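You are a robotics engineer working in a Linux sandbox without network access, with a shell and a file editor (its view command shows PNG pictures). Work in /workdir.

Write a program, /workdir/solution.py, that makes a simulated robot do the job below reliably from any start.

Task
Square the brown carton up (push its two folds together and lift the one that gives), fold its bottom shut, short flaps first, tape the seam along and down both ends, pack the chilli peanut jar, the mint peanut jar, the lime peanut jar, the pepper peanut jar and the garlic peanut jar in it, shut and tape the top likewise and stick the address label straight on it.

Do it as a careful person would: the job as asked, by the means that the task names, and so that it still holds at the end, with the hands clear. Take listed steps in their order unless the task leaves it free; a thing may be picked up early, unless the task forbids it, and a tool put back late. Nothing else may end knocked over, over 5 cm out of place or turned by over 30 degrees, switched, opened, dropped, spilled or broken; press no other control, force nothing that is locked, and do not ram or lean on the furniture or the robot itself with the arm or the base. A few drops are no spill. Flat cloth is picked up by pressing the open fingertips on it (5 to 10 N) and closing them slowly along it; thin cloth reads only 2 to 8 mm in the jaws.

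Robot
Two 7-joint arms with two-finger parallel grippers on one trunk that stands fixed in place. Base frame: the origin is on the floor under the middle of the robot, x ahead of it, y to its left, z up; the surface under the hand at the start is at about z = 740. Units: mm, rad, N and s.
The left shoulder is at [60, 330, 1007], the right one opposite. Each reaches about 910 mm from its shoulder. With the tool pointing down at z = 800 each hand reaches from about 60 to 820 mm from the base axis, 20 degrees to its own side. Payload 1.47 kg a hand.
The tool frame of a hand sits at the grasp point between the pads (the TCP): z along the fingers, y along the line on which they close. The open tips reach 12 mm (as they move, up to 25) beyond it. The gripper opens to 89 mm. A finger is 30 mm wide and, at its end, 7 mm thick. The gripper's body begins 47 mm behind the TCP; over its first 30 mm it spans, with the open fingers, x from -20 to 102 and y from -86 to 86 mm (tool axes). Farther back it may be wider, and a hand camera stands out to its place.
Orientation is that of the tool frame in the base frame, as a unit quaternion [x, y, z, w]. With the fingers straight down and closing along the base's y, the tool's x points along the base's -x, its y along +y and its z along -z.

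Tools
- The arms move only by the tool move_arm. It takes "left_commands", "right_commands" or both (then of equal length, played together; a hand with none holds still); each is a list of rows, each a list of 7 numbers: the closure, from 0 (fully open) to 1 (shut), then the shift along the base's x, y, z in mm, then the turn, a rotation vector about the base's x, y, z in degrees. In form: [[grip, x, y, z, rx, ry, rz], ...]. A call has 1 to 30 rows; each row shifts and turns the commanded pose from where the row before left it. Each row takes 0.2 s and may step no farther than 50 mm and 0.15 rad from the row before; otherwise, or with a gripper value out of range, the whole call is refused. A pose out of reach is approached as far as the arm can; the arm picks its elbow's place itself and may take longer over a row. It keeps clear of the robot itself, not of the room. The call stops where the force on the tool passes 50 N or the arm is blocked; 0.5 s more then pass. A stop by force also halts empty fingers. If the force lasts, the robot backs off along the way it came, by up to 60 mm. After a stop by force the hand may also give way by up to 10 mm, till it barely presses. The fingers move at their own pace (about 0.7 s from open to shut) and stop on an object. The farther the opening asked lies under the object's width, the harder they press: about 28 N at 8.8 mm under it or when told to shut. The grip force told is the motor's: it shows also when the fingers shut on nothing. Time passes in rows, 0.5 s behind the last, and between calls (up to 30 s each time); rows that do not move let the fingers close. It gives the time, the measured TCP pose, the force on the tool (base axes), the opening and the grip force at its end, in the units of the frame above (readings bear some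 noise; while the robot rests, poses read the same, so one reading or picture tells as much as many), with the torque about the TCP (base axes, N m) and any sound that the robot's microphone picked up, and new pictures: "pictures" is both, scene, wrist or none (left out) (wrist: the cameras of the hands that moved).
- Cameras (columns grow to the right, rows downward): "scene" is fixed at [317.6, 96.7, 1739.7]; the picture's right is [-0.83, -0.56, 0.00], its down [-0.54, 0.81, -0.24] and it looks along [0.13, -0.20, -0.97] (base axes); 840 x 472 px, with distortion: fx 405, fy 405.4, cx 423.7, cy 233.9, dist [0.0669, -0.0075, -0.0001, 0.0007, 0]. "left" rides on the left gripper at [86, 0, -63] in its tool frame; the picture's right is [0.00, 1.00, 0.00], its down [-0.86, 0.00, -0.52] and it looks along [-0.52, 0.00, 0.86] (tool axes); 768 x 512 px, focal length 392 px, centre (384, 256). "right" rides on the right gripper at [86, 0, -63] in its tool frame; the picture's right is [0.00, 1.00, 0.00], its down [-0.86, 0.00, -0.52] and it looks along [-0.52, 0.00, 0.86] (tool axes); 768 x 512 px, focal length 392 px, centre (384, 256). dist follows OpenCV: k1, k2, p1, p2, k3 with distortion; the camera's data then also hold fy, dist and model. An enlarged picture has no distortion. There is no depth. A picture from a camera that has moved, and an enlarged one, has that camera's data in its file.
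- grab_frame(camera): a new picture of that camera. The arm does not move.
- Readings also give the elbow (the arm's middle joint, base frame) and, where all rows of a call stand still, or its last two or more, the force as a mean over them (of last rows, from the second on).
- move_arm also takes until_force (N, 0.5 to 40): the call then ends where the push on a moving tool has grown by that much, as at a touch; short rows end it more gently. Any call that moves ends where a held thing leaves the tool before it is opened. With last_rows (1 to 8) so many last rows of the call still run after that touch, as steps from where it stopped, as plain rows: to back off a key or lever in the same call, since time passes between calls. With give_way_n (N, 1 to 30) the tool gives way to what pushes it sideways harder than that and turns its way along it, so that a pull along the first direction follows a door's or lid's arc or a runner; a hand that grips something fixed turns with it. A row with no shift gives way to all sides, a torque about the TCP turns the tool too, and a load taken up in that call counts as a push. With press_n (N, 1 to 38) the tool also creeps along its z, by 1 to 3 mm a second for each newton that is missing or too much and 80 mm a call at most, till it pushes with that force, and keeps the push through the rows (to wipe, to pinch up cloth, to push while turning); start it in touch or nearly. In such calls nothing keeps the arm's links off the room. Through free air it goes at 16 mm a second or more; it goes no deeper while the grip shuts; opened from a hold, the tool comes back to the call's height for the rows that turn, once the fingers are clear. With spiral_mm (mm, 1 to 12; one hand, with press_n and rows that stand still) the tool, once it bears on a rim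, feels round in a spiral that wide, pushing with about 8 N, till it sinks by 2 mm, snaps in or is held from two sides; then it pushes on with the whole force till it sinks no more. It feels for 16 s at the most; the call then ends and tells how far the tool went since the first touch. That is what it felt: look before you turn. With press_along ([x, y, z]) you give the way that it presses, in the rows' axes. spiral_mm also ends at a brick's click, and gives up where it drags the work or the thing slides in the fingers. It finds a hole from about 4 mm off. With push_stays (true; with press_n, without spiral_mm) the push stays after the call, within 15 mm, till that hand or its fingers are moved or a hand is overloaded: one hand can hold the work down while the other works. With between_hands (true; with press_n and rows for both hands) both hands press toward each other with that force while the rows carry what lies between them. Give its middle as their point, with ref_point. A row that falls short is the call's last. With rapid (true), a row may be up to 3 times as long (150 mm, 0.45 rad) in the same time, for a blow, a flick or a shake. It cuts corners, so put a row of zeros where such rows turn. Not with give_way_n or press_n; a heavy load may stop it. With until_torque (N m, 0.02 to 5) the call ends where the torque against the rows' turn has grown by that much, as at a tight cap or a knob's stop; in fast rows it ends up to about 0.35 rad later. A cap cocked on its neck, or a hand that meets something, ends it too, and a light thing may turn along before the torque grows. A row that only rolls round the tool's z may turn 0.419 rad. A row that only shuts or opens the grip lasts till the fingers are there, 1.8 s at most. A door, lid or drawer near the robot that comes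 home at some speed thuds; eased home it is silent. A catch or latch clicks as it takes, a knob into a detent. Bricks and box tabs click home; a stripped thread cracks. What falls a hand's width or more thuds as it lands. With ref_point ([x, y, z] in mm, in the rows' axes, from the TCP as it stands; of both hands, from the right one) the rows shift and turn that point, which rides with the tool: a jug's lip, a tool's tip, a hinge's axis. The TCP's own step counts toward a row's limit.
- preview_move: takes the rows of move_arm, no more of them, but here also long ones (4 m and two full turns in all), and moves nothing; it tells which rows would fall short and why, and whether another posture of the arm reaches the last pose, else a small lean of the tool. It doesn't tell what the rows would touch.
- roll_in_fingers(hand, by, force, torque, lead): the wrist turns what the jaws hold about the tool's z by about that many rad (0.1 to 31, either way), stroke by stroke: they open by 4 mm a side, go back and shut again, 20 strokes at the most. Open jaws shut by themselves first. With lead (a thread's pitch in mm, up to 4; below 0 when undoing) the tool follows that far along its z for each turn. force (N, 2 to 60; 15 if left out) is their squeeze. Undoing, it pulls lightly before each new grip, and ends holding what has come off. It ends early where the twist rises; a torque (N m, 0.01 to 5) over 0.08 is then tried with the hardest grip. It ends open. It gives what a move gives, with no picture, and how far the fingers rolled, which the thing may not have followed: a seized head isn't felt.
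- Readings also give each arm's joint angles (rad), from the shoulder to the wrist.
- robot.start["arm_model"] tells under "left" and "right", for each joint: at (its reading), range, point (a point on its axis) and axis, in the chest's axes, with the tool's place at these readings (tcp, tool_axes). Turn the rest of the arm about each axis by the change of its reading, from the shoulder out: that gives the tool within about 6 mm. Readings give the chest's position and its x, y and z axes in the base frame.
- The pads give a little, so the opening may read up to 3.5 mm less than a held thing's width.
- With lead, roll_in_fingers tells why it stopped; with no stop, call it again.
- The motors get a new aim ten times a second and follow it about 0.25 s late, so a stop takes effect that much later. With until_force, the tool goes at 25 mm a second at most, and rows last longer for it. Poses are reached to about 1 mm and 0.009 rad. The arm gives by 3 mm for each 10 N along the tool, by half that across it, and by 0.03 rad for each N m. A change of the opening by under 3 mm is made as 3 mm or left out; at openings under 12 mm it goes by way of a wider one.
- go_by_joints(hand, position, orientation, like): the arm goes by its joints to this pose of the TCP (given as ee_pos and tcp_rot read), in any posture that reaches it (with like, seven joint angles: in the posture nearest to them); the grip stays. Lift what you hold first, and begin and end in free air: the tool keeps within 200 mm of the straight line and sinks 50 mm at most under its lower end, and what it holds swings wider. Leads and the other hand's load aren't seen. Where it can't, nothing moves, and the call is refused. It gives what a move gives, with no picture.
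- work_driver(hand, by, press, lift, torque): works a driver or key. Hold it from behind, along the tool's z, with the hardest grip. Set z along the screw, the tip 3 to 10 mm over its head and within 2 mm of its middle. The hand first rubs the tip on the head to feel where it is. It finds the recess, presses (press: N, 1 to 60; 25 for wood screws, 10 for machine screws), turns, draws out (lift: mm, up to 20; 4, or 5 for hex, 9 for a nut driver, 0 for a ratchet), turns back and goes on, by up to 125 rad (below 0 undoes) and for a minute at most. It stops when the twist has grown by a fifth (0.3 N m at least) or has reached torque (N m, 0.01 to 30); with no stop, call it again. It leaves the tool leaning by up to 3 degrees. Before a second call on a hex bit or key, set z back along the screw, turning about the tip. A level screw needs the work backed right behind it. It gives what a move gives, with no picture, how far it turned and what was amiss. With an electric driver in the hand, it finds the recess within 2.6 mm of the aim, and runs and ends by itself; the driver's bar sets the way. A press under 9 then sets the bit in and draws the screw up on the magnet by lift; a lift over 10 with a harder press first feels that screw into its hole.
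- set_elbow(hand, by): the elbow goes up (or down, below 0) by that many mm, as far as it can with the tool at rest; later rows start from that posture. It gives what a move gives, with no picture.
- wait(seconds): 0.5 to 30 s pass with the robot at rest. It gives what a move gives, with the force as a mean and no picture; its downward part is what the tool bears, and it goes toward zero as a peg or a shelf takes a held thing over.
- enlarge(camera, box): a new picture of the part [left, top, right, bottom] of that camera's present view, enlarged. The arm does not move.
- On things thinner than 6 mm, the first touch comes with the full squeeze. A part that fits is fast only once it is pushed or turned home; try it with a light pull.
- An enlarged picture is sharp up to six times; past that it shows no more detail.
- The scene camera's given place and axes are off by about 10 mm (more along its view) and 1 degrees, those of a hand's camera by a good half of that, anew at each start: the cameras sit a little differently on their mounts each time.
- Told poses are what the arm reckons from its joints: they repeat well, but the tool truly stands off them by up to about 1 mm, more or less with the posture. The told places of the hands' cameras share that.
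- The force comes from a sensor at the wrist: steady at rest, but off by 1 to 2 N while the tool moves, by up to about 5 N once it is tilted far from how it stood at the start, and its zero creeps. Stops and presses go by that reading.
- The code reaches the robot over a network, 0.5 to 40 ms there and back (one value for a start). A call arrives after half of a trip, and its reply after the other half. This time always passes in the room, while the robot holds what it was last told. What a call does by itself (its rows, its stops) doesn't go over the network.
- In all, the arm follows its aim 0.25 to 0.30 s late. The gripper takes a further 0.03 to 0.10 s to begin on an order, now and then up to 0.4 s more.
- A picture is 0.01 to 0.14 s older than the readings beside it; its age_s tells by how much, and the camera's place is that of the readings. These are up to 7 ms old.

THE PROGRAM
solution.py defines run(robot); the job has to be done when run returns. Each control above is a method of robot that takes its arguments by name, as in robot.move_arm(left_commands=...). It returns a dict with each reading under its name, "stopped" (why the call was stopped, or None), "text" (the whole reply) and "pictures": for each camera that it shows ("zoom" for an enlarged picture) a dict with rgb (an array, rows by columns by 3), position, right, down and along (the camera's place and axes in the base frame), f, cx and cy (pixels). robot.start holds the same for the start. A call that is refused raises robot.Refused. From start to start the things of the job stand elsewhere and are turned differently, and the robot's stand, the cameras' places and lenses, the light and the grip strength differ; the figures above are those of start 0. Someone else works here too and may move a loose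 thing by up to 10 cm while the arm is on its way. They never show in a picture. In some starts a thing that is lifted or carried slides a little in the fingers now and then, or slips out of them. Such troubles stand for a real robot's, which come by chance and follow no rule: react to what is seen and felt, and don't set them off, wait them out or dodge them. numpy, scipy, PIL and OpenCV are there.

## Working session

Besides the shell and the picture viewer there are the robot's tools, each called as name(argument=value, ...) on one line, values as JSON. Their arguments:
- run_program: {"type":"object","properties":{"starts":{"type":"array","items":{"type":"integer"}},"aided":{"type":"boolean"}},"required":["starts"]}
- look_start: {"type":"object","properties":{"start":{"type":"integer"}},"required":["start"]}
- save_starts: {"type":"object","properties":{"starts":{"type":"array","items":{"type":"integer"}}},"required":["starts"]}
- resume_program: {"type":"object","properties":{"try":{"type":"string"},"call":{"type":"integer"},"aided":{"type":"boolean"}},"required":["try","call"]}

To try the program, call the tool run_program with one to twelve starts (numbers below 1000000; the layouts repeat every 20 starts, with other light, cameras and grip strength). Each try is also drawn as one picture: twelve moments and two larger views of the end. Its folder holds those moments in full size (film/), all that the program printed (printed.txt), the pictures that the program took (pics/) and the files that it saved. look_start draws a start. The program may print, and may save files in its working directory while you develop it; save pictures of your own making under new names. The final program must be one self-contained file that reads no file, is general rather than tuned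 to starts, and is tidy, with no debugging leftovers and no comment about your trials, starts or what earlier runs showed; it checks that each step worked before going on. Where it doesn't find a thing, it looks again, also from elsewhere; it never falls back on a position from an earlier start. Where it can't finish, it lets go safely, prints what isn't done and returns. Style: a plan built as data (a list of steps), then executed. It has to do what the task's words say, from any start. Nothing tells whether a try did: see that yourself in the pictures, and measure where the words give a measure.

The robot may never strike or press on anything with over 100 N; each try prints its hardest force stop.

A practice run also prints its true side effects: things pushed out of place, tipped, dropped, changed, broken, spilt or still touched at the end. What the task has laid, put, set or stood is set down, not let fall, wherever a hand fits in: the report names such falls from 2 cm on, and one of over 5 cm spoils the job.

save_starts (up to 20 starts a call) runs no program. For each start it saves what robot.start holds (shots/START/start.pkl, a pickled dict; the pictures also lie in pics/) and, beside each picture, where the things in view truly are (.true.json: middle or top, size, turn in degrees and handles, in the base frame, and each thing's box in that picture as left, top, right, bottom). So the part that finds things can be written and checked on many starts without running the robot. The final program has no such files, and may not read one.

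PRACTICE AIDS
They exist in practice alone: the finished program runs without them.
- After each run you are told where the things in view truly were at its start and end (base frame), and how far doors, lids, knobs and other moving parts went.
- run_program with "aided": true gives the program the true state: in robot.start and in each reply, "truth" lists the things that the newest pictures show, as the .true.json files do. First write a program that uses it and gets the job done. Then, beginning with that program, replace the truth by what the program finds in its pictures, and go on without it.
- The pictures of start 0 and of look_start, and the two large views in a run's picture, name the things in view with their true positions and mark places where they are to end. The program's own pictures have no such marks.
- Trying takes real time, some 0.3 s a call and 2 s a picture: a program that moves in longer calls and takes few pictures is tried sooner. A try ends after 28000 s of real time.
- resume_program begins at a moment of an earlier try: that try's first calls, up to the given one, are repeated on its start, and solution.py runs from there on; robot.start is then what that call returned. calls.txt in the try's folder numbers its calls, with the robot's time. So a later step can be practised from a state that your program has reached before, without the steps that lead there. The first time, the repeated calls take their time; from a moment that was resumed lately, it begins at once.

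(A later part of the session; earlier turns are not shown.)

```bash
cd /workdir && cat my/p1_eyes.py && cat my/p2_c.py
```

```text
# ---------------------------------------------------------------- seeing

# Each colour as margins that are all positive for it; from log red/green, log blue/green and log brightness.
COLOURS = {
    'brown': lambda r, b, light: [(r - b - 0.21) / 0.15, (r + 0.08) / 0.1, (0.67 - r) / 0.1],
    'brown or red': lambda r, b, light: [(r - b - 0.21) / 0.15, (r + 0.08) / 0.1],
    'red': lambda r, b, light: [(r - 1.2 * abs(b) - 0.15) / 0.12, (0.35 - abs(b)) / 0.12],
    'green': lambda r, b, light: [(-0.42 - r - b) / 0.15, (-0.13 - r) / 0.1, (-0.07 - b) / 0.1],
    'yellow': lambda r, b, light: [(-0.82 - b) / 0.25, (0.33 - r) / 0.07],
    'purple': lambda r, b, light: [(r - 0.19) / 0.12, (b - 0.33) / 0.15],
    'dark': lambda r, b, light: [(-0.4 - light) / 0.3, (0.2 - np.hypot(r, b)) / 0.08],
    'grey': lambda r, b, light: [(0.25 - light) / 0.2, (0.22 - np.hypot(r, b)) / 0.08],
    'white': lambda r, b, light: [(light - 0.05) / 0.2, (0.22 - np.hypot(r, b)) / 0.08],
}


def opened(image, size):
    return cv2.morphologyEx(image, cv2.MORPH_OPEN, np.ones((size, size)))


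def closed(image, size):
    return cv2.morphologyEx(image, cv2.MORPH_CLOSE, np.ones((size, size)))


class View:
    """A picture of a hand's camera, corrected for the camera's offset on its mount and for its colour cast."""

    def __init__(self, picture, mount, cast=0, rows=None):
        axes = np.stack([picture[k] for k in ('right', 'down', 'along')], 1)
        self.rgb, self.f, self.middle = picture['rgb'][:rows], picture['f'], V(picture['cx'], picture['cy']) - 0.5
        self.place = picture['position'] + axes @ mount[:3]
        self.axes = axes @ Rotation.from_rotvec(mount[3:], degrees=True).as_matrix()
        self.logs = np.log(cv2.GaussianBlur(self.rgb.astype(np.float32), (0, 0), 0.8) + 6) - np.float32(cast)
        self.maps = {}

    def rays(self, pixels):
        rays = np.c_[(pixels - self.middle) / self.f, np.ones(len(pixels))] @ self.axes.T
        return rays / np.linalg.norm(rays, axis=1, keepdims=True)

    def pixels(self, points):
        """Where the points appear that lie ahead of the camera."""
        seen = (points - self.place) @ self.axes
        seen = seen[seen[:, 2] > 20]
        return self.middle + self.f * seen[:, :2] / seen[:, 2:]

    def plan(self, image, corner, size):
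        """A level square of an image as seen from above, a pixel for each mm."""
        lens = V((self.f, 0, self.middle[0]), (0, self.f, self.middle[1]), (0, 0, 1))
        warp = lens @ self.axes.T @ np.c_[np.eye(3, 2), corner - self.place]
        return cv2.warpPerspective(image, warp, (size, size), flags=cv2.WARP_INVERSE_MAP | cv2.INTER_LINEAR,
                                   borderMode=cv2.BORDER_REPLICATE)

    def trace(self, image, guess, reach, swing):
        """The level line near a frame's x axis along which an image is brightest, as a frame, and the mean there."""
        line = np.linspace(-100, 100, 60)[:, None] * V(1, 0, 0)

        def mean(frame):
            return map_coordinates(image, self.pixels(frame.origin + line @ frame.R.T).T[::-1], order=1).mean()

        best = max((Frame(guess.point(0, v, 0), guess.yaw + yaw) for v in np.arange(-reach, reach, 0.5)
                    for yaw in np.arange(-swing, swing, 0.25)), key=mean)
        return best, mean(best)

    def likeness(self, colour):
        """For each pixel, 1 if it has the colour and -1 if not. A 'mottled' colour takes in fine detail too."""
        if colour.startswith('mottled'):
            detail = np.clip(((closed(self.logs, 11) - opened(self.logs, 11)).max(2) - 0.22) / 0.1, -1, 1)
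            return opened(closed(np.maximum(detail, self.likeness(colour.split()[1])), 25), 25)
        if colour not in self.maps:
            r, g, b = self.logs.transpose(2, 0, 1)
            like = np.clip(np.min(COLOURS[colour](r - g, b - g, g - np.median(g)), 0), -1, 1)
            if colour == 'dark':    # leave out thin lines, and the fingers, which reach in from the lower edge
                like = opened(like, 7)
                blobs = cv2.connectedComponents((like > 0).astype(np.uint8))[1]
                like[np.isin(blobs, blobs[-1]) & (blobs > 0)] = -1
            self.maps[colour] = like
        return self.maps[colour]

    def sums(self, colour, blur):
        """The likeness summed along the rows; with a blur, only its steps count."""
        if (colour, blur) not in self.maps:
            like = self.likeness(colour)
            steps = like - cv2.GaussianBlur(like, (0, 0), blur) if blur else like
            self.maps[colour, blur] = np.pad(np.cumsum(steps, 1), ((0, 0), (1, 0)))
        return self.maps[colour, blur]

    def cover(self, points, colour, blur=0):
        """The likeness summed over the outline of a convex body, and the outline's area in the picture."""
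        pixels, (rows, columns) = self.pixels(points), self.rgb.shape[:2]
        if len(pixels) < 3:
            return np.zeros(2)
        hull = pixels[cv2.convexHull(pixels.astype(np.float32), returnPoints=False)[:, 0]]
        hull = np.roll(hull, -hull[:, 1].argmin(), 0)
        top, lowest = hull[0, 1], hull[:, 1].argmax()
        y = np.arange(max(0, round(top)), min(rows, round(hull[lowest, 1]) + 1))
        share = np.minimum(y + 0.5, hull[lowest, 1]) - np.maximum(y - 0.5, top)
        sums, ends = self.sums(colour, blur), []
        for side in (hull[:lowest + 1], np.vstack([hull[:1], hull[:lowest - 1:-1]])):
            x = np.clip(np.interp(y, side[:, 1], side[:, 0]) + 0.5, 0, columns - 1e-3)
            k = x.astype(int)
            ends.append(np.stack([sums[y, k] + (x - k) * (sums[y, k + 1] - sums[y, k]), x]))
        return (ends[0] - ends[1]) @ share


CAMERA, CAMERA_TILT = V(86, 0, -63), 31                # in the tool's axes
OPEN_TIPS = V((15, -49.4, 12.2), (15, 49.4, 12.2))     # the edges of the open fingertips that face the camera
ABOVE_FINGERS = 300                                    # so many rows of a picture show no finger


def fingers(pictures):
    """The pixels of each open finger: the fingers are what stays dark in all pictures."""
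    grey = np.max([p['rgb'].mean(2) for p in pictures], 0)
    blobs = cv2.connectedComponents((grey < 1.6 * np.percentile(grey[-100:], 10)).astype(np.uint8))[1]
    return [blobs == np.bincount(side[side > 0]).argmax() for side in np.split(blobs[-1], 2)]


def tip_of(finger):
    rows, columns = np.nonzero(finger)
    top = np.sort(rows)[10]
    return V(columns[rows == top + 1].mean(), top - 0.5)


def colour_cast(pictures):
    """How far the colour of the grey fingers is from grey."""
    grey = np.any(fingers(pictures), 0)
    logs = np.log(np.mean([p['rgb'][grey] for p in pictures], (0, 1)) + 6)
    return logs - logs[1]


def calibrate(pictures, hand):
    """A camera's offset on its mount (mm, degrees), from pictures of which the last was taken at the pose given.

    With the right offset the rays to matched features meet, and the fingertips appear where they are.
    """
    sift = cv2.SIFT_create(1500, contrastThreshold=0.02)
    features = [sift.detectAndCompute(cv2.cvtColor(p['rgb'], cv2.COLOR_RGB2GRAY), None) for p in pictures]
    pairs = []
    for i, j in combinations(range(len(pictures)), 2):
        (spots, marks), (other_spots, other_marks) = features[i], features[j]
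        matches = np.array([(spots[a.queryIdx].pt, other_spots[a.trainIdx].pt)
                            for a, b in cv2.BFMatcher().knnMatch(marks, other_marks, k=2)
                            if a.distance < 0.7 * b.distance]).reshape(-1, 2, 2) - 0.25
        pairs.append((i, j, matches[np.linalg.norm(matches[:, 0] - matches[:, 1], axis=1) > 8]))
    seen_tips = V(*map(tip_of, fingers(pictures)))

    def misses(mount):
        views, found = [View(p, mount) for p in pictures], [mount / (6, 6, 6, 0.6, 0.6, 0.6) * 0.3]
        found.append(np.tile((views[-1].pixels(hand.p + OPEN_TIPS @ hand.R.T) - seen_tips).ravel(), 25) / 2)
        for i, j, matches in pairs:
            base = unit(views[j].place - views[i].place)
            a, b = views[i].rays(matches[:, 0]), views[j].rays(matches[:, 1])
            spread = np.hypot(np.linalg.norm(np.cross(base, a), axis=1), np.linalg.norm(np.cross(base, b), axis=1))
            found.append(views[i].f * np.cross(a, b) @ base / spread)
        return np.concatenate(found)

    mount = np.zeros(6)
    for scale in (30, 8, 2, 0.7):
        mount = least_squares(misses, mount, loss='cauchy', f_scale=scale, x_scale=(6, 6, 6, 0.6, 0.6, 0.6)).x
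    print('   mount', np.round(mount, 2).tolist(), int((np.abs(misses(mount)) < 1).sum()), np.round(misses(mount)[6:10] * 2, 1))  #dev
    return mount


def box(x, y, z, n=2):
    """Points on the edges of a box."""
    points = np.stack(np.meshgrid(*[np.linspace(*span, n) for span in (x, y)], z), -1).reshape(-1, 3)
    return points[np.isin(points[:, 0], x) | np.isin(points[:, 1], y)]


def drum(x, y, radius, z):
    return V(*[(x + radius * cos(a), y + radius * sin(a), h) for a in range(0, 360, 15) for h in z])


class Shape(namedtuple('Shape', 'name parts grain least_fit', defaults=(0.25,))):
    """A thing made of convex parts (colour, points); grain is the step of a search for it, in mm."""

    def locate(self, views, guess, reach, swing):
        """Searches round a guess, by reach (mm) and swing (degrees). Returns the best frame and its fit, up to 1."""
        radius = max(np.hypot(*points.T[:2]).max() for _, points in self.parts)
        per_mm = np.degrees(1 / radius) if swing else 0

        def frame(x):
            return Frame(guess.origin + (x[0], x[1], 0), guess.yaw + x[2] * per_mm)

        def covers(x, blur):
            f = frame(x)
            return V(*[sum(view.cover(f.origin + points @ f.R.T, colour, blur) for view in views)
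                       for colour, points in self.parts])

        def steps(span):
            return np.linspace(-span, span, 2 * int(np.ceil(span / self.grain)) + 1)

        grid = product(steps(reach), steps(reach), steps(swing / per_mm if swing else 0))
        x = V(*max(grid, key=lambda x: covers(x, 50)[:, 0].sum()))
        for blur, size in ((20, self.grain / 2), (5, 1.5)):
            x = minimize(lambda x: -covers(x, blur)[:, 0].sum(), x, method='Nelder-Mead',
                         options=dict(initial_simplex=x + size * np.eye(4, 3), xatol=0.1, fatol=np.inf)).x
        likeness, area = covers(x, 0).T
        return frame(x), (likeness / (area + 50)).min()


class Disc(namedtuple('Disc', 'name colour radius height')):
    """A thing known by its round, level top."""

    least_fit = 0.47

    def locate(self, views, guess, reach, swing):
        """Searches a plan view for a ring of edges round the colour. Returns the best frame and its fit, up to 1."""
        y, x = np.mgrid[-30:31, -30:31]
        ring = np.exp(-(np.hypot(x, y) - self.radius) ** 2 / 1.5)
        ring = ring * np.exp(2j * np.arctan2(y, x)) / ring.sum()
        inside = np.hypot(x, y) < self.radius - 3
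        corner, size = guess.origin + (-reach - 30, -reach - 30, self.height), int(2 * reach + 61)
        fits = []
        for view in views:
            plan = view.plan(view.logs, corner, size)
            slope = cv2.Sobel(plan, -1, 1, 0) + 1j * cv2.Sobel(plan, -1, 0, 1)
            edges = (slope ** 2).sum(2) / ((np.abs(slope) ** 2).sum(2) + 0.15)
            roundness = cv2.filter2D(edges.real, -1, ring.real) + cv2.filter2D(edges.imag, -1, ring.imag)
            colour = cv2.filter2D(view.plan(view.likeness(self.colour), corner, size), -1, inside / inside.sum())
            fits.append(roundness * np.clip(colour + 0.4, 0, 1))
        fit = np.mean(np.sort(fits, 0)[-2:], 0)[30:-30, 30:-30]
        row, column = np.unravel_index(fit.argmax(), fit.shape)
        return Frame(guess.origin + (column - reach, row - reach, 0), guess.yaw), fit.max()


def nodded(pose, target):
    """The pose, turned about the line on which the fingers close so that its camera looks toward the target."""
    x, _, z = (target - pose.p) @ pose.R - CAMERA
    return pose._replace(R=pose.R @ ry(np.clip(np.degrees(np.arctan2(x, z)) + CAMERA_TILT, -40, 40)))


def eye_on(target, distance, yaw, pitch):
    """The pose from which a hand's camera looks at the target, along the yaw and by the pitch off the vertical."""
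    R = rz(yaw) @ ry(CAMERA_TILT - pitch) @ DOWN
    return Pose(target - R @ (CAMERA + distance * V(-sin(CAMERA_TILT), 0, cos(CAMERA_TILT))), R, 0)


class Job:
    """The robot, and what is known of the things."""

    def __init__(self, robot):
        self.robot, self.arms = robot, Arms(robot)
        self.mounts, self.casts, self.jars = {}, {}, {}
        self.carton = self.label = None
        self.gun = self.gun_home = None    # where the gun is known to lie, and where it belongs
        self.skew = 0                      # how the left hand is turned against the label

    def look(self, *hands, rows=None):
        pictures = {h: self.robot.grab_frame(camera=h)['pictures'][h] for h in hands}
        return [View(picture, self.mounts[h], self.casts[h], rows) for h, picture in pictures.items()]

    def find(self, shape, guess, *hands, reach=110, swing=20):
        """Looks for a thing round where it was last; if it is not seen, looks again from other places."""
        home = {h: self.arms.aim[h] for h in hands}
        for shift in (None, (0, 0, 70), (-50, 0, 120), (50, 0, 120)):
            if shift:
                elsewhere = {h: [nodded(pose.shifted(V(*shift)), guess.origin)] for h, pose in home.items()}
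                with suppress(OutOfReach):
                    self.arms.go(**elsewhere, rest=1)
            frame, fit = shape.locate(self.look(*hands), guess, reach, swing)
            if fit > shape.least_fit:
                return frame
        raise Unseen('the %s is not to be seen' % shape.name)

    def close_in(self, shape, frame, ways, eyes=None, **search):
        """Takes the hands up to a thing, until it is still seen where they went. ways(frame) gives their poses."""
        for _ in range(5):
            track = ways(frame)
            self.arms.go(**track, step=30, rest=1)
            self.arms.tare(*track)
            aimed, frame = frame, self.find(shape, frame, *(eyes or track), **search)
            if frame.near(aimed, 7, 4):
                return frame
        raise Failed('the %s does not stay in one place' % shape.name)
# ---------------------------------------------------------------- turning over, packing


def quarter_turn(job, middle, there, roll, extent, name):
    """Clasps the carton by its end walls, lifts it, rolls it by a quarter turn and sets it down."""
    arms, style = job.arms, Clasp(45, DOWN, AHEAD)
    body = box(extent[0], (-LONG - 2, LONG + 2), V(0, extent[1]) + TABLE - middle.origin[2], 5)

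    def above(frame):
        return both_clasp([(frame.shifted(0, 0, 130), roll + 10)], END_WALL + 40, style)

    for h, (pose,) in above(middle).items():
        arms.swing(h, pose, POSTURES[h + name])
    middle = job.close_in(Shape('carton', [('brown', body)], 20), middle, above)
    arms.go(**both_clasp([(middle, roll)], END_WALL + 16, style), step=20)
    move_clasped(arms, middle, there, roll, 90, TABLE + 178, END_WALL, style)
    arms.go(**both_clasp([(there.shifted(0, 0, 40), roll + 80)], END_WALL + 22, style), step=20)
    away = [(there.at_height(TABLE + 230), roll + 70), (there.at_height(TABLE + 270), -30)]
    arms.go(**both_clasp(away, END_WALL + 40, style))


def turn_over(job):
    """Turns the carton onto its taped bottom, in two quarter turns about its long axis."""
    middle = Frame((*job.carton.origin[:2], TABLE + 130), job.carton.yaw + 90)
    lying = Frame((470, -218, TABLE + 97), 20)
    quarter_turn(job, middle, lying, -40, ((-SHORT - 2, SHORT + 2), 198), ' at end')
    quarter_turn(job, lying, lying.at_height(TABLE + 68), -55, ((-130, 68), 197), ' at lying end')
    job.carton = Frame((*lying.origin[:2], UPRIGHT), lying.yaw - 90)


JAR_GRIP, LYING_GRIP = 48.0, 33.0   # the height of the TCP on a standing and on a lying jar
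JAR_OPEN, LYING_OPEN, JAR_LET_GO = 70.0, 63.0, 60.0
JAR_HELD = 49.3                     # the opening asked of fingers that hold a jar
FLOOR, OVER_FLAPS = TABLE + 8, UPRIGHT + FLAP + 35
# Each jar's place in the carton: u, v, where the hand's camera faces (all in the carton's axes) and the hand's lean.
SLOTS = {
    'chilli': (73, 3, 167, -18),
    'mint': (0, 3, 15, 12),
    'lime': (-62, 4, 0, -10),
    'pepper': (31, 60, -90, -18),
    'garlic': (31, -49, 90, -11),
}
LAID, STOOD = Frame((600, 335, TABLE), 35), Frame((550, 300, TABLE), 8)   # where a fallen jar is laid and stood up


def at_jar(foot, facing, lean, opening=JAR_OPEN, height=JAR_GRIP):
    """The pose that has the fingers round a jar."""
    return Pose(V(*foot) + height * UP, rz(facing + 180) @ ry(lean) @ DOWN, opening)


def room_at(job, name, pose):
    """How far, up to 14 mm, a hand at a jar keeps from the other jars, the carton, the label feeder and the wall."""
    points = hand_outline(pose)
    blocks = (job.carton, (LONG + 4, SHORT + 4, FLAP + 6)), (job.label.shifted(15, 0, -40), (75, 80, 42))
    gaps = [(np.abs(frame.local(points)) - size).max(1).min() - 5 for frame, size in blocks]
    return min(*gaps, *gaps_to_jars(job, points, name), SIDE_WALL - 10 - points[:, 1].max(), 14)


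def watch_carton(job):
    """Takes the right hand out of the left one's way, to where its camera sees the whole carton."""
    job.arms.shift('right', V(0, -120, 30))
    job.arms.swing('right', eye_on(job.carton.point(0, 0, 30), 460, job.carton.yaw + 180, 48), POSTURES['over label'])


def follow_carton(job):
    """Notes a new place of the open carton if both cameras see it there; the jar in the hand hides part of it."""
    left, right = [standing(job.carton, FLAP).locate(job.look(h), job.carton, 110, 20)[0] for h in HANDS]
    if left.near(right, 12, 5) and not any(seen.near(job.carton, 12) for seen in (left, right)):
        job.carton = left.toward(right, 0.5)


def swing_over(arms, pose):
    """Takes the left hand over a pose, high enough for a jar to clear the flaps; near the wall the elbow draws in."""
    x, y, _ = pose.p
    if x < TABLE_EDGE or y > SIDE_WALL - 120:
        raise Failed('the hand has no room over the jar')
    facing = np.degrees(np.arctan2(pose.R[1, 0], pose.R[0, 0]))
    elbow, roll = np.interp(y, (200, 320), (0, -0.5)), np.radians(wrap(facing - bearing('left', pose.p)))
    posture = POSTURES['over jars'] + V(0, 0, elbow, 0, 0, 0, roll)
    arms.rise('left', OVER_FLAPS + JAR_GRIP)
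    arms.swing('left', pose._replace(p=V(x, y, OVER_FLAPS + JAR_GRIP)), posture)


def grip_jar(arms, name, pose):
    """Brings the open fingers down to the pose, feeling their way, shuts them on a jar and lifts it a little."""
    if arms.move('left', pose.shifted(60 * UP), pose, step=5, rest=1, until_force=5):
        arms.shift('left', 60 * UP, step=15)
        raise Missed('something is in the way of the fingers')
    arms.grasp('left', name + ' jar', 2 * JAR_RADIUS, JAR_HELD)
    width = arms.opening('left')
    arms.shift('left', 20 * UP, step=8)
    show(arms, 'lifted %.1f' % arms.reply['left_finger_force'] if not DRY else '', ['left'])
    if arms.opening('left') < width - 1.2:
        set_jar_down(arms, pose)
        raise Missed('the %s jar has slid to the fingertips' % name)


def set_jar_down(arms, pose):
    """Lowers the jar until it touches, at about the pose given, and lets go of it."""
    arms.move('left', pose.opened(JAR_HELD).shifted(30 * UP), step=15, rest=1)
    arms.tare('left')
    if not arms.move('left', pose.opened(JAR_HELD).shifted(-10 * UP), step=3, until_force=3) and not DRY:
        arms.check_hold('left')
    show(arms, 'touch', ['left'])
    arms.release('left', JAR_LET_GO)
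    arms.move('left', pose.opened(JAR_LET_GO).shifted(60 * UP), step=10)


def fallen(name):
    """A jar on its side, with x toward its bottom: its lid, and the whole of it."""
    colour = 'dark' if name == 'pepper' else LIDS[name].colour
    lid = V(*[(x, LID_RADIUS * sin(a), JAR_RADIUS + LID_RADIUS * cos(a))
              for x in (-38, -23) for a in range(-60, 61, 15)])
    body = drum(0, 0, JAR_RADIUS - 1, (-36, 36)) @ ry(90).T + JAR_RADIUS * UP
    return Shape('fallen %s jar' % name, [(colour, lid), ('mottled ' + colour, body)], 12, -0.05)


def on_side(jar, height, offset, lean):
    """The pose that has the fingers round a fallen jar, by the offset from its middle toward its bottom."""
    facing = bearing('left', jar.origin) + np.clip(wrap(jar.yaw - bearing('left', jar.origin)), -165, 160)
    return at_jar(jar.point(offset, 0, 0), facing, lean, LYING_OPEN, height)


def draw_jar_clear(job, name, jar):
    """Sets the half-open fingertips astride a fallen jar and draws it toward where there is most room round it."""
    def astride(offset, tilt):
        axis = on_side(jar, JAR_RADIUS, offset, 0)
        R = axis.R @ rx(tilt)
        return Pose(axis.p - (tips(36) + 19) * R[:, 2], R, 36)

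    def room(way):
        return sum(room_at(job, name, on_side(jar, LYING_GRIP, 0, 0).shifted(t * way)) for t in (0.3, 0.6, 1))

    arms = job.arms
    pose = max((astride(*how) for how in product((0, -18, 18), (0, 25, -25))),
               key=lambda pose: min(room_at(job, name, pose), 3))
    way = max((rz(a) @ V(50, 0, 0) for a in range(0, 360, 20)), key=room)
    arms.move('left', pose.shifted(90 * UP), pose.shifted(45 * UP), step=15)
    arms.bear_down('left', 65, 7)
    show(arms, 'astride %s' % way, ['left'])
    arms.shift('left', way, step=4, rest=2, until_force=15)
    arms.shift('left', 90 * UP, step=10)
    return Frame(jar.origin + way, jar.yaw)


def stand_jar_up(job, name, jar):
    """Lays a fallen jar where there is room, takes it anew with a slanting hand and stands it up."""
    arms, shape, grip = job.arms, fallen(name), None

    def merit(pose):
        wrist = pose.p - WRIST * pose.R[:, 2] - SHOULDERS['left']
        return min(room_at(job, name, pose), np.linalg.norm(wrist) - 280, 690 - np.linalg.norm(wrist + 240 * UP), 5)

    def above(jar):
        nonlocal grip
        grips = product((LYING_GRIP, LYING_GRIP + 8), (0, 18, -8), (0, 15, -15, 30, 45))
        grip = max(grips, key=lambda grip: merit(on_side(jar, *grip)))
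        print('   grip', grip, merit(on_side(jar, *grip)))  #dev
        swing_over(arms, on_side(jar, *grip))
        return dict(left=[on_side(jar, *grip).shifted(100 * UP)])

    jar = job.close_in(shape, jar, above, reach=36, swing=40)
    for _ in range(2):
        if room_at(job, name, on_side(jar, *grip)) < 0:
            jar = job.close_in(shape, draw_jar_clear(job, name, jar), above, reach=60, swing=40)
    grip_jar(arms, name, on_side(jar, *grip))
    swing_over(arms, on_side(LAID, *grip))
    set_jar_down(arms, on_side(LAID, *grip))
    jar = job.close_in(shape, LAID, lambda jar: dict(left=[on_side(jar, 130, 0, 20)]), reach=60, swing=40)
    arms.move('left', on_side(jar, 120, -3, 55), turn=5)
    grip_jar(arms, name, on_side(jar, LYING_GRIP, -3, 55))
    arms.move('left', *[at_jar(STOOD.origin, STOOD.yaw, lean, JAR_HELD, 100) for lean in (10, -35)], step=15, turn=5)
    set_jar_down(arms, at_jar(STOOD.origin, STOOD.yaw, -35, height=JAR_HEIGHT / 2 + 3))
    arms.move('left', at_jar(STOOD.origin, STOOD.yaw, -10, height=170))
    return STOOD


def search_jar(job, name):
    """Looks over the board and the table for a jar, stands it up if it has fallen, and returns where it stands."""
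    sights = []
    for y in (120, 350):
        swing_over(job.arms, at_jar((490, y - 60, TABLE), 90, 20))
        sights.append((job.look('left'), Frame((490, y, 0), 0)))

    def best(shape, heights, swing):
        found = [shape.locate(views, middle.at_height(z), 180, swing) for views, middle in sights for z in heights]
        seen, fit = max(found, key=lambda pair: pair[1])
        return seen if fit > shape.least_fit else None

    if seen := best(LIDS[name], (TABLE, BOARD), 0):
        return seen
    if seen := best(fallen(name), [(TABLE + BOARD) / 2], 180):
        return stand_jar_up(job, name, seen)
    raise Failed('the %s jar is not to be found' % name)


def take_jar(job, name):
    """Takes a jar from above, with the lean that it needs in the carton."""
    arms, (_, _, turn, lean), facing = job.arms, SLOTS[name], None

    def merit(jar, facing):
        return room_at(job, name, at_jar(jar.origin, facing, lean)) - 0.02 * abs(facing - job.carton.yaw - turn)

    def above(jar):
        nonlocal facing
        facing = max(bearing('left', jar.origin) + np.arange(-165, 136, 15), key=lambda facing: merit(jar, facing))
        print('   facing', name, round(facing), round(room_at(job, name, at_jar(jar.origin, facing, lean, JAR_OPEN)), 1))  #dev
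        swing_over(arms, at_jar(jar.origin, facing, lean))
        return dict(left=[at_jar(jar.origin + 90 * UP, facing, lean)])

    for _ in range(5):
        try:
            job.jars[name] = job.close_in(LIDS[name], job.jars[name], above, swing=0)
        except Unseen:
            job.jars[name] = search_jar(job, name)
            continue
        if not jars_moved(job):
            return grip_jar(arms, name, at_jar(job.jars[name].origin, facing, lean))
    raise Failed('the %s jar cannot be taken' % name)


def pack_jar(job, name):
    """Stands a jar at its place in the carton, and looks that it stands there."""
    arms, (u, v, turn, lean) = job.arms, SLOTS[name]
    take_jar(job, name)
    swing_over(arms, at_jar(job.carton.point(u, v, 0), job.carton.yaw + turn, lean))
    follow_carton(job)
    slot = job.carton.at_height(FLOOR).shifted(u, v, 0)
    down, over = [at_jar(slot.at_height(z).origin, slot.yaw + turn, lean, JAR_HELD) for z in (FLOOR, OVER_FLAPS)]
    with suppress(Missed):    # a jar that slips out here may still stand at its place
        arms.move('left', over, step=15)
        set_jar_down(arms, down)
    arms.move('left', over.opened(JAR_LET_GO), step=25, rest=1)
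    job.find(LIDS[name], slot, 'left', reach=24, swing=0)
    del job.jars[name]
```

```bash
cd /workdir && cat my/p2_a.py && cat my/p2_d.py
```

```text
# ---------------------------------------------------------------- the carton

TABLE, BOARD = 740.0, 750.0
TABLE_EDGE, SIDE_WALL = 295.0, 495.0
JAR_RADIUS, LID_RADIUS, JAR_HEIGHT = 26.0, 23.3, 76.0
LONG, SHORT = 117.0, 96.5            # from the carton's middle to the hinges of its short and long flaps
FLAP = 97.0                          # from a flap's hinge to its edge
HOLD_U = -62.0                       # where along the seam the left hand holds the flaps down
FOLD_A, FOLD_C = 115.0, -305.0       # the outer folds of the flat carton, from the middle of its lower long wall
WORK = Frame((510, -148, 0), -42)    # where both hands and the tape gun can get at the carton
PACK = Frame((435, -140, 0), -70)    # where the left hand reaches both it and the jars
BOTTOM_UP, UPRIGHT = TABLE + 193.5, TABLE + 98.0    # the height of its upper hinges

# Rough joint angles that tell the arm which of its postures to take for a pose.
POSTURES = {
    'left looking': (0.15, -0.4, 0.3, 2.08, 0.12, 1.45, -2.55),
    'right looking': (0.4, -0.25, 0.1, 1.92, 0.02, 1.56, -2.55),
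    'lift fold': (0.54, 0.27, 0.2, 1.77, -0.21, 1.21, 0.49),
    'push fold': (0.17, -0.19, -0.3, 2.35, -0.4, 0.91, 1.13),
    'left at flap': (0.2, 0.3, 0.7, 1.6, 0.2, 1.2, -1.5),
    'right at flap': (0.05, 0.0, 0.1, 1.9, 0.08, 1.2, -0.7),
    'right folding': (0.04, 0.17, 0.12, 1.8, 0.08, 1.1, 2.4),
    'left at end': (0.7, -0.28, 0.3, 2.4, -1.4, 0.6, -0.5),
    'left at lying end': (0.4, 0.0, 0.5, 2.4, -2.3, 0.5, 0.0),
    'right at lying end': (-0.3, 0.3, 0.0, 2.1, 0.6, 1.2, -1.3),
    'right at end': (-0.3, 0.75, 0.11, 1.43, 0.8, 1.53, -1.58),
    'over jars': (0.15, -0.1, 0.45, 1.92, 0.05, 1.3, 0.05),
    'with label': (0.55, 0.45, 0.2, 2.2, 0.8, -0.75, 1.2),
    'at feeder': (0.4, 0.45, 0.0, 1.55, 0.4, 0.9, 2.0),
    'over label': (0.2, 0.05, 0.05, 1.9, 0.0, 1.2, 0.95),
    'over gun': (-0.3, -0.3, -0.25, 2.45, 0.2, 0.65, 2.4),
    'over fallen gun': (-0.4, 0.0, -0.1, 1.95, 0.0, 1.25, 0.0),
}

FLAT_CARTON = Shape('flat carton', [('brown', box((-146, 146), (-306, 114), (1, 8)))], 20)
GUN_ROLL, ROLL_RADIUS = (130, 27), 56.0     # the middle of the tape roll, from the gun's handle
HANDLE = box((-57.5, 69), (-10, 10), (-13, 13.5))
GUN = Shape('tape gun', [('red', HANDLE), ('red', drum(*GUN_ROLL, 37, (26,)))], 14)
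LABEL = Shape('address label', [('white', box((-57.5, 57.5), (-46, 46), (0,)))], 12)
LIDS = {name: Disc(name + ' jar', colour, LID_RADIUS, JAR_HEIGHT) for name, colour in
        dict(chilli='red', mint='green', lime='yellow', pepper='grey', garlic='purple').items()}
SURVEY = [  # for each hand: its place, its turn about the vertical and its lean
    (((390, 160, 1080), 5, 0), ((400, -150, 1080), -5, 8)),
    (((480, 180, 1060), 15, 25), ((520, -260, 1040), -15, -5)),
    (((560, 60, 1060), 50, 5), ((560, -380, 1060), -45, 22)),
    (((620, 130, 1040), 95, 28), ((600, -330, 1050), -70, 0)),
    (((620, 110, 1060), 140, 5), ((620, -400, 1060), -120, 22)),
]


def standing(carton, top):
    """The squared carton, from the table up to a height over its upper hinges."""
    body = box((-LONG - 2, LONG + 2), (-SHORT - 2, SHORT + 2), (TABLE - carton.origin[2], top), 5)
    return Shape('carton', [('brown', body)], 20)


def survey(job):
    """Looks over the table from several sides, which calibrates the cameras, and finds the things."""
    arms, shots = job.arms, []
    stations = [{h: Pose(V(*p), rz(yaw) @ ry(lean) @ DOWN, JAWS) for h, (p, yaw, lean) in zip(HANDS, pair)}
                for pair in SURVEY]
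    for h in HANDS:
        arms.swing(h, stations[0][h], POSTURES[h + ' looking'])
    for poses in stations:
        arms.go(**{h: [pose] for h, pose in poses.items()}, rest=2, pictures='wrist')
        shots.append(arms.reply['pictures'])
    views = {}
    for h in HANDS:
        pictures = [shot[h] for shot in shots]
        job.mounts[h] = calibrate(pictures, Pose(arms.place(h), arms.axes(h), JAWS))
        job.casts[h] = colour_cast(pictures)
        views[h] = [View(p, job.mounts[h], job.casts[h]) for p in pictures]

    def spot(shape, hand, middle, reach, swing):
        frame, fit = shape.locate(views[hand][:4], Frame(middle, 0), reach, swing)
        if fit > shape.least_fit:
            return frame
        return job.find(shape, Frame(middle, 0), hand, reach=2 * reach, swing=2 * swing)

    job.carton = spot(FLAT_CARTON, 'right', (480, -140, TABLE), 100, 40)
    job.gun = spot(GUN, 'right', (410, -540, TABLE + 29), 90, 30)
    job.label = spot(LABEL, 'left', (690, 100, TABLE + 75), 80, 40)
    job.jars = {name: spot(lid, 'left', (460, 130, BOARD), 160, 0) for name, lid in LIDS.items()}


def jars_moved(job):
    """Notes where the jars stand that are in view. Returns whether one of them is not where it was."""
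    views, before = job.look('left'), dict(job.jars)
    for name, foot in before.items():
        seen, fit = LIDS[name].locate(views, foot, 110, 0)
        if fit > Disc.least_fit:
            job.jars[name] = seen
    return not all(job.jars[name].near(foot, 7) for name, foot in before.items())


def gap_to_drum(points, top, radius):
    """How near the points come to an upright drum with the top given."""
    x, y, z = (points - top).T
    return np.maximum(np.hypot(x, y) - radius, z).min()


def gaps_to_jars(job, points, but=None):
    return [gap_to_drum(points, foot.point(0, 0, JAR_HEIGHT), JAR_RADIUS)
            for name, foot in job.jars.items() if name != but]


def free_lane(job, poses):
    """Where along the folds to work, so that the left hand clears the jars and the right one the tape roll."""
    jars_moved(job)
    gun, fit = GUN.locate(job.look('right'), job.gun, 110, 20)
    roll = (gun if fit > GUN.least_fit else job.gun).point(*GUN_ROLL, 26)
    print('   roll', job.carton.local(roll), job.carton.local(job.gun.point(*GUN_ROLL, 26)))  #dev

    def merit(lane):
        left, right = [hand_outline(poses[h][-1].shifted(lane * job.carton.R[:, 0])) for h in HANDS]
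        return min(*gaps_to_jars(job, left), gap_to_drum(right, roll, ROLL_RADIUS), 10) - 0.01 * abs(lane)

    print('   merits', np.round([merit(k) for k in range(-44, 45, 4)]))  #dev
    return max(range(-44, 45, 4), key=merit)


def open_carton(job):
    """Pushes the two folds together, lifts the one that gives and bends the tube past square, so that it stays open."""
    arms, flat, lane = job.arms, job.carton, 0

    def pusher(y, z, lean, edge=-15):
        return flat.hand((lane, y, z), rx(lean - 90) @ ACROSS, part=(edge, 0, tips(0)))

    def lifter(y, z, lean=12):
        return flat.hand((lane, y, z), rx(lean) @ AHEAD, part=(0, 6.5, tips(0)))

    def fold_c(angle):
        return FOLD_C + min(135, 220 * (1 - cos(angle)))

    def push(angle, squeeze):
        return pusher(fold_c(angle) - 1 + squeeze, np.interp(angle, [20, 40, 60, 90], [0.5, 4, 7, 14]),
                      np.interp(angle, [35, 60, 90], [72, 88, 120]))

    def lift(angle, squeeze):
        arm = 230 - squeeze
        return lifter(fold_c(angle) + 193 + arm * cos(angle),
                      3 + arm * sin(angle) - np.interp(angle, [0, 50, 70], [9, 7, 8]),
                      np.interp(angle, [50, 90], [12, 2]))

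    def top(angle, dz):
        return pusher(fold_c(90) + 135 + 230 * cos(angle), 5 + 230 * sin(angle) + dz, 122, 15)

    def beside_folds(*heights):
        return dict(left=[lifter(FOLD_A + 5, z + 0.5, 15) for z in heights],
                    right=[pusher(FOLD_C - 12, z, 72) for z in heights])

    def over_folds(frame):
        nonlocal flat
        job.carton = flat = frame
        return beside_folds(105)

    arms.go(left=[arms.aim['left'].opened(0)], right=[arms.aim['right'].opened(0)])
    arms.swing('left', lifter(FOLD_A + 14, 220), POSTURES['lift fold'])
    arms.swing('right', pusher(FOLD_C - 14, 220, 72), POSTURES['push fold'])
    job.carton = flat = job.close_in(FLAT_CARTON, flat, over_folds)
    lane = free_lane(job, beside_folds(2))
    print('   lane', lane)  #dev
    arms.go(**beside_folds(105, 60), step=20)
    arms.tare(*HANDS)
    if arms.go(**beside_folds(2), step=5, until_force=6):
        arms.go(**beside_folds(105), step=15)
        raise Missed('something is in the way of the fingers')

    angle, along = 0, 7
    try:
        for _ in range(4):
            arms.go(left=[lift(2, along)], right=[push(2, along)], step=4, rest=2)
            missing = 18 - arms.force('left') @ flat.R[:, 1]
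            show(arms, 'squeeze %.1f' % along, K=flat)
            if abs(missing) < 2:
                break
            along += np.clip(0.5 * missing, -4, 4)
        if missing > 6 and not DRY:
            raise Missed('the folds are not between the fingers')
        squeeze = along
        for angle in range(10, 91, 10):
            squeeze = np.interp(angle, [10, 40], [squeeze, 3])
            arms.go(left=[lift(angle - 5, along), lift(angle, along)],
                    right=[push(angle - 5, squeeze), push(angle, squeeze)], step=10, rest=1)
            show(arms, 'lift %d' % angle, K=flat)
            felt = arms.force('left') @ flat.R @ V(0, cos(angle), sin(angle))
            if (felt < 1.5 or angle >= 40 and np.linalg.norm(arms.force('right')) > 20) and not DRY:
                raise Missed('the fold does not rise')
            along += 0.5 * (np.interp(angle, [10, 30, 50, 70], [10, 5, 5, 6]) - felt)
    except Failed as trouble:
        back = range(angle, 0, -10)
        arms.go(left=[lift(a, along) for a in back], right=[push(a, 0) for a in back], step=10)
        arms.go(**beside_folds(12, 105), step=15)
        raise Missed(str(trouble)) from None
    show(arms, 'along %.1f' % along, K=flat)

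    lane, aside = 0, arms.aim['right'].shifted(flat.R @ V(0, -25, 15))
    arms.move('right', aside, aside.shifted(flat.R @ V(0, -25, 245)), top(90, 25), top(90, 9))
    arms.tare('right')
    arms.press('right', -UP, 5, tries=8)
    dz = arms.aim['right'].p[2] - top(90, 0).p[2]
    show(arms, 'top %.1f' % dz, K=flat)
    aside = arms.aim['left'].shifted(flat.R @ V(0, 30, 15))
    arms.move('left', aside, aside.shifted(flat.R @ V(0, 60, 0)))
    for angle in (100, 110, 120, 127, 115, 100, 91):
        arms.move('right', top(angle, dz), step=10, rest=1)
        dz += 0.25 * (arms.force('right')[2] - 5)
    show(arms, 'bent %.1f' % dz, K=flat)
    if arms.force('right')[2] < 2 and not DRY:
        raise Failed('the carton has not stayed open')
    job.carton = flat.shifted(0, fold_c(90) + 95, LONG + 1)


Clasp = namedtuple('Clasp', 'droop left right')    # how far the hands point down, and where their cameras face


def clasp(hand, middle, roll, half, style):
    """A shut fingertip against one of two opposite walls; the walls face along the frame's y."""
    s, R = 1 if hand == 'left' else -1, getattr(style, hand)
    return middle.hand((0, s * half, 0), ry(roll) @ rx(s * (style.droop - 90)) @ R,
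                       part=(0, s * 6.5 * -R[1, 1], tips(0)))


def both_clasp(stations, half, style):
    return {h: [clasp(h, middle, roll, half, style) for middle, roll in stations] for h in HANDS}


def squeeze_walls(arms, middle, roll, half, style, force=7):
    """Closes both hands on two walls; returns the half distance at which they press with the force given."""
    arms.tare(*HANDS)
    for _ in range(6):
        arms.go(**both_clasp([(middle, roll)], half, style), step=4, rest=2)
        missing = force - (arms.force('left') - arms.force('right')) @ middle.R[:, 1] / 2
        show(arms, 'half %.1f' % half, K=middle)
        if abs(missing) < 1.2 or DRY:
            return half
        half -= np.clip(0.5 * missing, -3, 3)
    raise Failed('the carton is not between the hands')


def move_clasped(arms, middle, there, roll, turn, height, half, style):
    """Clasps the carton, lifts its middle to a height, rolls it by the turn on its way, sets it down and lets go."""
    pressing = squeeze_walls(arms, middle, roll, half - 3, style)
    start, end = middle.at_height(height), there.at_height(height)
    way = [(start.toward(end, t), roll + turn * t) for t in (0, 0.5, 1)] + [(there.shifted(0, 0, 15), roll + turn)]
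    arms.holds = dict.fromkeys(HANDS, 'carton')
    arms.go(**both_clasp(way, pressing, style), step=15, turn=4.5)
    arms.holds = dict.fromkeys(HANDS)
    arms.go(**both_clasp([(there, roll + turn)], pressing, style), step=5, rest=1)
    show(arms, 'down', K=there)
    arms.go(**both_clasp([(there, roll + turn)], half + 7, style), step=5)


def stand_carton(job):
    """Takes the lying tube between both hands, lays it straight ahead and stands it with its bottom flaps up."""
    arms, middle, style = job.arms, job.carton, Clasp(35, AHEAD, AHEAD)
    lying, upright = Frame((490, -175, middle.origin[2]), -3), Frame((490, -170, TABLE + 148), -18)
    arms.move('left', clasp('left', middle.shifted(0, 0, 60), 15, 130, style), clasp('left', middle, 15, 110, style))
    arms.move('left', clasp('left', middle, 15, SHORT + 2, style), step=4)
    above = arms.aim['right'].shifted(30 * UP)
    arms.move('right', above, above.shifted(middle.R @ V(0, -200, 0)),
              clasp('right', middle.shifted(0, 0, 100), 15, 140, style), clasp('right', middle, 15, 112, style))
    move_clasped(arms, middle, lying, 15, 0, TABLE + 135, SHORT, style)
    arms.go(**both_clasp([(lying, -40)], SHORT + 7, style))
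    move_clasped(arms, lying, upright, -40, 90, TABLE + 198, SHORT, style)
    arms.go(**both_clasp([(upright, 50)], 120, style), step=8)
    arms.go(**both_clasp([(upright.shifted(0, 0, 40), 10), (upright.shifted(0, 0, 190), -10)], 150, style))
    job.carton = upright.at_height(BOTTOM_UP)


def carry_carton(job, place):
    """Pinches both short flaps, which squares the carton, and takes it to the place given."""
    arms, shape = job.arms, standing(job.carton, FLAP)
    goal = place.at_height(job.carton.origin[2])

    def pinch(*stations):
        return {h: [frame.hand((u, 0, height), R, opening, part=(0, 0, 0)) for frame, height, opening in stations]
                for h, u, R in (('left', -LONG, rx(-22) @ ACROSS), ('right', LONG, rx(8) @ rz(180) @ ACROSS))}

    for h, (pose,) in pinch((job.carton, 190, 0)).items():
        arms.swing(h, pose, POSTURES[h + ' at flap'])
    for _ in range(3):
        carton = job.close_in(shape, job.carton, lambda frame: pinch((frame, 170, 56)))
        arms.go(**pinch((carton, 130, 56), (carton, 76, 56)), step=20)
        arms.go(**pinch((carton, 76, 0)))
        show(arms, 'pinched', K=carton)
        if all(arms.opening(h) > 1.5 for h in HANDS) or DRY:
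            way = [(carton.toward(goal, t), 82, 0) for t in np.linspace(0, 1, 5)]
            arms.go(**pinch(*way, (goal, 76, 0)), step=10, turn=3, rest=1)
            carton = goal
        show(arms, 'drawn', K=goal)
        arms.go(**pinch((carton, 76, 30)))
        arms.go(**pinch((carton, 130, 30), (carton, 170, 56)), rest=1)
        job.carton = job.find(shape, carton, *HANDS)
        if job.carton.near(goal, 14, 6):
            return
    raise Failed('the carton is not at its place')


def on_flap(carton, hinge, inward, R, angle, radius, gap=0, shift=(0, 0, 0), opening=0):
    """The fingertips' end face on a flap that is folded in by the angle given, its middle that far from the hinge."""
    inward = V(*inward)
    along, normal = inward * sin(angle) + UP * cos(angle), UP * sin(angle) - inward * cos(angle)
    corners = [R @ V(x, y, 0) for x in (15, -15) for y in (6.5, -6.5)]
    corner = min(corners, key=lambda p: p @ (normal - 0.05 * inward))
    face = unit(np.cross(np.cross(along, normal), R[:, 2]))
    face *= np.sign(face @ (inward + UP))
    p = V(*hinge) + along * (radius + corner @ (face - along)) + normal * (2 + gap - corner @ normal) + V(*shift)
    return carton.hand(p, R, opening)


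def find_seam(view, carton, reach, swing):
    """The carton's frame, set on the thin dark line between its long flaps; None if no such line shows."""
    grey = cv2.GaussianBlur(view.rgb.mean(2), (0, 0), 1.2)
    lines = np.minimum(1 - grey / (closed(grey, 15) + 1), 0.4)
    seam, darkness = view.trace(lines, carton.shifted(0, 0, 3.5), reach, swing)
    print('   seam', carton.local(seam.origin), seam.yaw - carton.yaw, round(darkness, 3))  #dev
    return seam.at_height(carton.origin[2]) if darkness > 0.12 else None


def fold_flaps(job):
    """Folds the short flaps, then the long ones. The left hand stays across the seam."""
    arms, carton = job.arms, job.carton

    def far_short(angle, gap=0, up=0, opening=0):
        R = rx(np.interp(angle, [52, 66, 85], [0, 14, 25])) @ ACROSS
        return on_flap(carton, (LONG, -14, 0), (-1, 0, 0), R, angle, 60, gap, (-0.76 * opening, 0, up), opening)

    def near_short(angle, gap=0, up=0):
        return on_flap(carton, (-LONG, 4, 0), (1, 0, 0), rx(-16) @ ry(-27) @ ACROSS, angle, 62, gap, (0, 0, up))

    def left_long(angle, gap=0, up=0, slide=0):
        R = rx(-35 * (1 - slide)) @ ry(-15 * slide) @ ACROSS
        hinge = HOLD_U - 10 * (1 - slide), SHORT, 3
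        return on_flap(carton, hinge, (0, -1, 0), R, angle, 64, gap, (0, -32.5 * slide, up))

    def right_long(angle, gap=0, up=0):
        return on_flap(carton, (45, -SHORT, 3), (0, 1, 0), rx(25) @ ry(10) @ ACROSS, angle, 66, gap, (0, 0, up))

    arms.swing('right', far_short(0, 18, 100), POSTURES['right folding'])
    arms.go(left=[near_short(0, 18, 65)], right=[far_short(0, 18, 65)])
    arms.go(left=[near_short(0, 15)], right=[far_short(0, 15)], step=20)
    arms.tare(*HANDS)
    for angles in (range(5, 46, 5), range(50, 91, 5)):
        arms.go(left=[near_short(a) for a in angles], right=[far_short(a) for a in angles], step=8, turn=4, rest=1)
        show(arms, 'short', K=carton)
    arms.go(left=[near_short(96)], right=[far_short(90, 2)] + [far_short(90, 3, 0, w) for w in range(12, 73, 10)]
            + [far_short(90, -3, 0, 72)], rest=1)
    show(arms, 'spread', K=carton)

    here = arms.aim['left']
    arms.move('left', here.shifted(carton.R @ V(-25, 10, 50)), here.shifted(carton.R @ V(-25, 40, 115)),
              left_long(0, 20, 60), left_long(0, 12))
    arms.move('left', *[left_long(a) for a in range(10, 81, 10)], step=8, rest=1)
    show(arms, 'left long', K=carton)
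    here = arms.aim['right']
    arms.go(left=[left_long(80), left_long(80), left_long(90, -7)],
            right=[here.shifted(carton.R @ V(0, -20, 45)), here.shifted(carton.R @ V(0, -50, 130)),
                   right_long(0, 25, 60), right_long(0, 12)])
    arms.move('right', *[right_long(a) for a in range(10, 91, 10)], step=8, rest=1)
    show(arms, 'right long', K=carton)
    arms.go(left=[left_long(90, 1, slide=t) for t in (0, 0.25, 0.5, 0.75, 1)] + [left_long(90, -7, slide=1)],
            right=[right_long(90, -5)], turn=5, rest=2)
    arms.press('left', -UP, 18)
    show(arms, 'held', K=carton)
    arms.move('right', right_long(90, 30), right_long(90, 30).shifted(carton.R @ V(30, -110, 110)))
    show(arms, 'right off', K=carton)
    arms.press('left', -UP, 22)
    seam = find_seam(*job.look('left'), carton, 20, 12)
    if not seam:
        raise Failed('the long flaps do not meet in a seam')
    job.carton = seam

# ---------------------------------------------------------------- the label
# The label's own axes, from its middle: x along it, away from the end that overhangs the feeder.

PANEL, PINCH = 38.0, 20.0     # the label bends in thirds; the fingertips end this far from the first bend
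LEVEL = V((0, 0, 1), (1, 0, 0), (0, 1, 0))    # fingers along x, closing vertically, camera toward +y
ON_FEEDER, HANGING = (20, 0, 0), (20, 35, 40)     # how steeply the thirds slope down, from the fingers on
LAYING = [HANGING, (23, 28, 24), (26, 18, 9), (30, 6, 0)]
LABEL_PLACE = V(0, -45, LID + 2)     # on the near long flap, in the carton's axes


def bent(slopes):
    """Points along the label from the fingertips to its far end, which stays where it is when the label lies flat."""
    steps = [length * V(cos(a), 0, -sin(a)) for length, a in zip((PINCH, PANEL, PANEL), slopes)]
    return V(1.5 * PANEL, 0, 0) - np.cumsum([V(0, 0, 0)] + steps[::-1], 0)[::-1]


def holding_label(frame, slopes, skew, shift=(0, 0, 0), opening=0):
    return frame.hand(bent(slopes)[0] + shift, ry(slopes[0]) @ rz(skew) @ LEVEL, opening)


def find_long_edges(view, carton):
    """The shut carton's frame, set midway between the long edges of its top."""
    logs = cv2.GaussianBlur(view.logs, (0, 0), 1)
    steps = np.minimum(np.linalg.norm(cv2.Sobel(logs, -1, 1, 0) + 1j * cv2.Sobel(logs, -1, 0, 1), axis=2), 1.5)
    (left, a), (right, b) = [view.trace(steps, carton.shifted(0, s * (SHORT + 2), LID), 9, 7) for s in (1, -1)]
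    print('   edges', carton.local(left.origin), left.yaw, carton.local(right.origin), right.yaw, round(a, 2), round(b, 2))  #dev
    return left.toward(right, 0.5).at_height(carton.origin[2])


def best_skew(label, carton):
    """The least turn of the hand against the label that keeps the wrist clear of the carton."""
    def room(skew):
        pose = holding_label(label, ON_FEEDER, skew)
        axis = carton.local(pose.p - np.outer(range(50, 280, 10), pose.R[:, 2]))
        return np.linalg.norm(np.maximum(np.abs(axis[:, :2]) - (LONG, SHORT), 0), axis=1).min()

    return max(range(0, -41, -4), key=lambda skew: min(room(skew), 65))


def take_label(job):
    """Pinches the label's free end and peels it off the feeder, while the right camera watches."""
    arms = job.arms

    def ready(label):
        job.skew = best_skew(label, job.carton)
        return dict(left=[holding_label(label, ON_FEEDER, job.skew, (-35, 0, 80), 36)],
                    right=[eye_on(label.origin, 270, 70, 48)])

    poses = ready(job.label)
    arms.rise('left', TABLE + 260)
    arms.swing('left', poses['left'][0].shifted(90 * UP), POSTURES['with label'])
    arms.swing('right', poses['right'][0], POSTURES['at feeder'])
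    label = job.label = job.close_in(LABEL, job.label, ready, eyes=['right'])
    print('skew', job.skew)  #dev
    way = [holding_label(label, ON_FEEDER, job.skew, shift, 36) for shift in ((-40, 0, 30), (-35, 0, 0))]
    arms.move('left', *way, step=15)
    arms.move('left', holding_label(label, ON_FEEDER, job.skew, (-2, 0, 0), 36), step=8, rest=1)
    arms.set_jaws('left', 0)
    arms.holds['left'] = LABEL.name
    arms.move('left', holding_label(label, (20, 20, 20), job.skew, (0, 0, 12)), step=5)
    arms.move('left', holding_label(label, (20, 20, 20), job.skew, (-10, 0, 90)), step=20, rest=1)
    show(arms, 'label up', ['left'])  #dev
    if LABEL.locate(job.look('right'), label, 12, 0)[1] > LABEL.least_fit and not DRY:
        arms.holds['left'] = None
        raise Missed('the label is still on the feeder')


def stick_label(job):
    """Lays the label down from its far end, holds that with the right hand and draws the left hand out."""
    arms = job.arms
    arms.move('right', arms.aim['right'].shifted(V(-30, -80, 40)))
    arms.swing('right', eye_on(job.carton.point(0, -20, 0), 280, job.carton.yaw + 180, 32), POSTURES['over label'])
    job.carton = job.find(standing(job.carton, LID), job.carton, 'right')
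    job.carton = find_long_edges(*job.look('right'), job.carton)
    place = aim = job.carton.shifted(*LABEL_PLACE)

    hover = 14 * UP
    hanging = Shape(LABEL.name, [('white', np.vstack([bent(HANGING) + hover + (0, y, 0) for y in (-46, 46)]))], 8)
    arms.go(left=[holding_label(aim, HANGING, job.skew, 45 * UP)],
            right=[eye_on(place.point(-10, 0, 40), 240, place.yaw + 180, 42)], step=25, turn=5)
    for _ in range(3):
        arms.move('left', holding_label(aim, HANGING, job.skew, hover), step=15, rest=2)
        seen = job.find(hanging, place, 'right', reach=24, swing=20)
        snap(job, 'hanging', place)  #dev
        off, turn = place.local(seen.origin), seen.yaw - place.yaw
        if abs(off[1]) < 2.5 and abs(turn) < 1:
            break
        aim = Frame(place.origin + rz(-turn) @ (aim.origin - seen.origin), aim.yaw - turn)
    arms.move('left', *[holding_label(aim, slopes, job.skew) for slopes in LAYING], step=4, turn=2, rest=1)

    arms.move('right', place.hand((55, 0, 90), AHEAD), place.hand((PANEL, 0, 12), AHEAD), step=20)
    arms.bear_down('right', 20, 7)
    arms.holds['left'] = None
    arms.move('left', holding_label(aim, LAYING[-1], job.skew, (0, 0, 3), 14))
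    arms.move('left', holding_label(aim, LAYING[-1], job.skew, (-35, 0, 3), 14), step=4)
    arms.move('left', holding_label(aim, LAYING[-1], job.skew, (-70, 0, 45)), step=20)
    job.label = place


def rub_label(job):
    """Rubs the whole label down from its far end on, while the left hand holds the carton, and checks how it lies."""
    arms, place = job.arms, job.label
    arms.move('left', *[job.carton.hand((-88, 62, z), ry(40) @ LEVEL) for z in (60, 25)], step=25, turn=5)
    arms.bear_down('left', 25, 12)
    arms.press('right', -UP, 7)
    depth = place.local(arms.aim['right'].p)[2] - tips(0)
    lanes = [(x, side * 38 * (-1) ** k, depth) for k, x in enumerate((42, 21, 0, -21, -42)) for side in (1, -1)]
    for ends in zip(lanes[::2], lanes[1::2]):
        arms.move('right', *[place.hand(p, AHEAD) for p in ends], step=8, rest=1)
        show(arms, 'rubbed', K=place)  #dev
    arms.go(**{h: [arms.aim[h].shifted(25 * UP)] for h in HANDS}, step=15)
    arms.go(left=[arms.aim['left'].shifted(job.carton.R @ V(-40, 60, 90))],
            right=[eye_on(place.origin, 260, place.yaw + 180, 30)], rest=1)
    seen = job.find(LABEL, place, 'right', reach=24, swing=20)
    snap(job, 'stuck', place)  #dev
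    if not seen.near(place, 15, 4):
        raise Failed('the label does not lie straight at its place')
```

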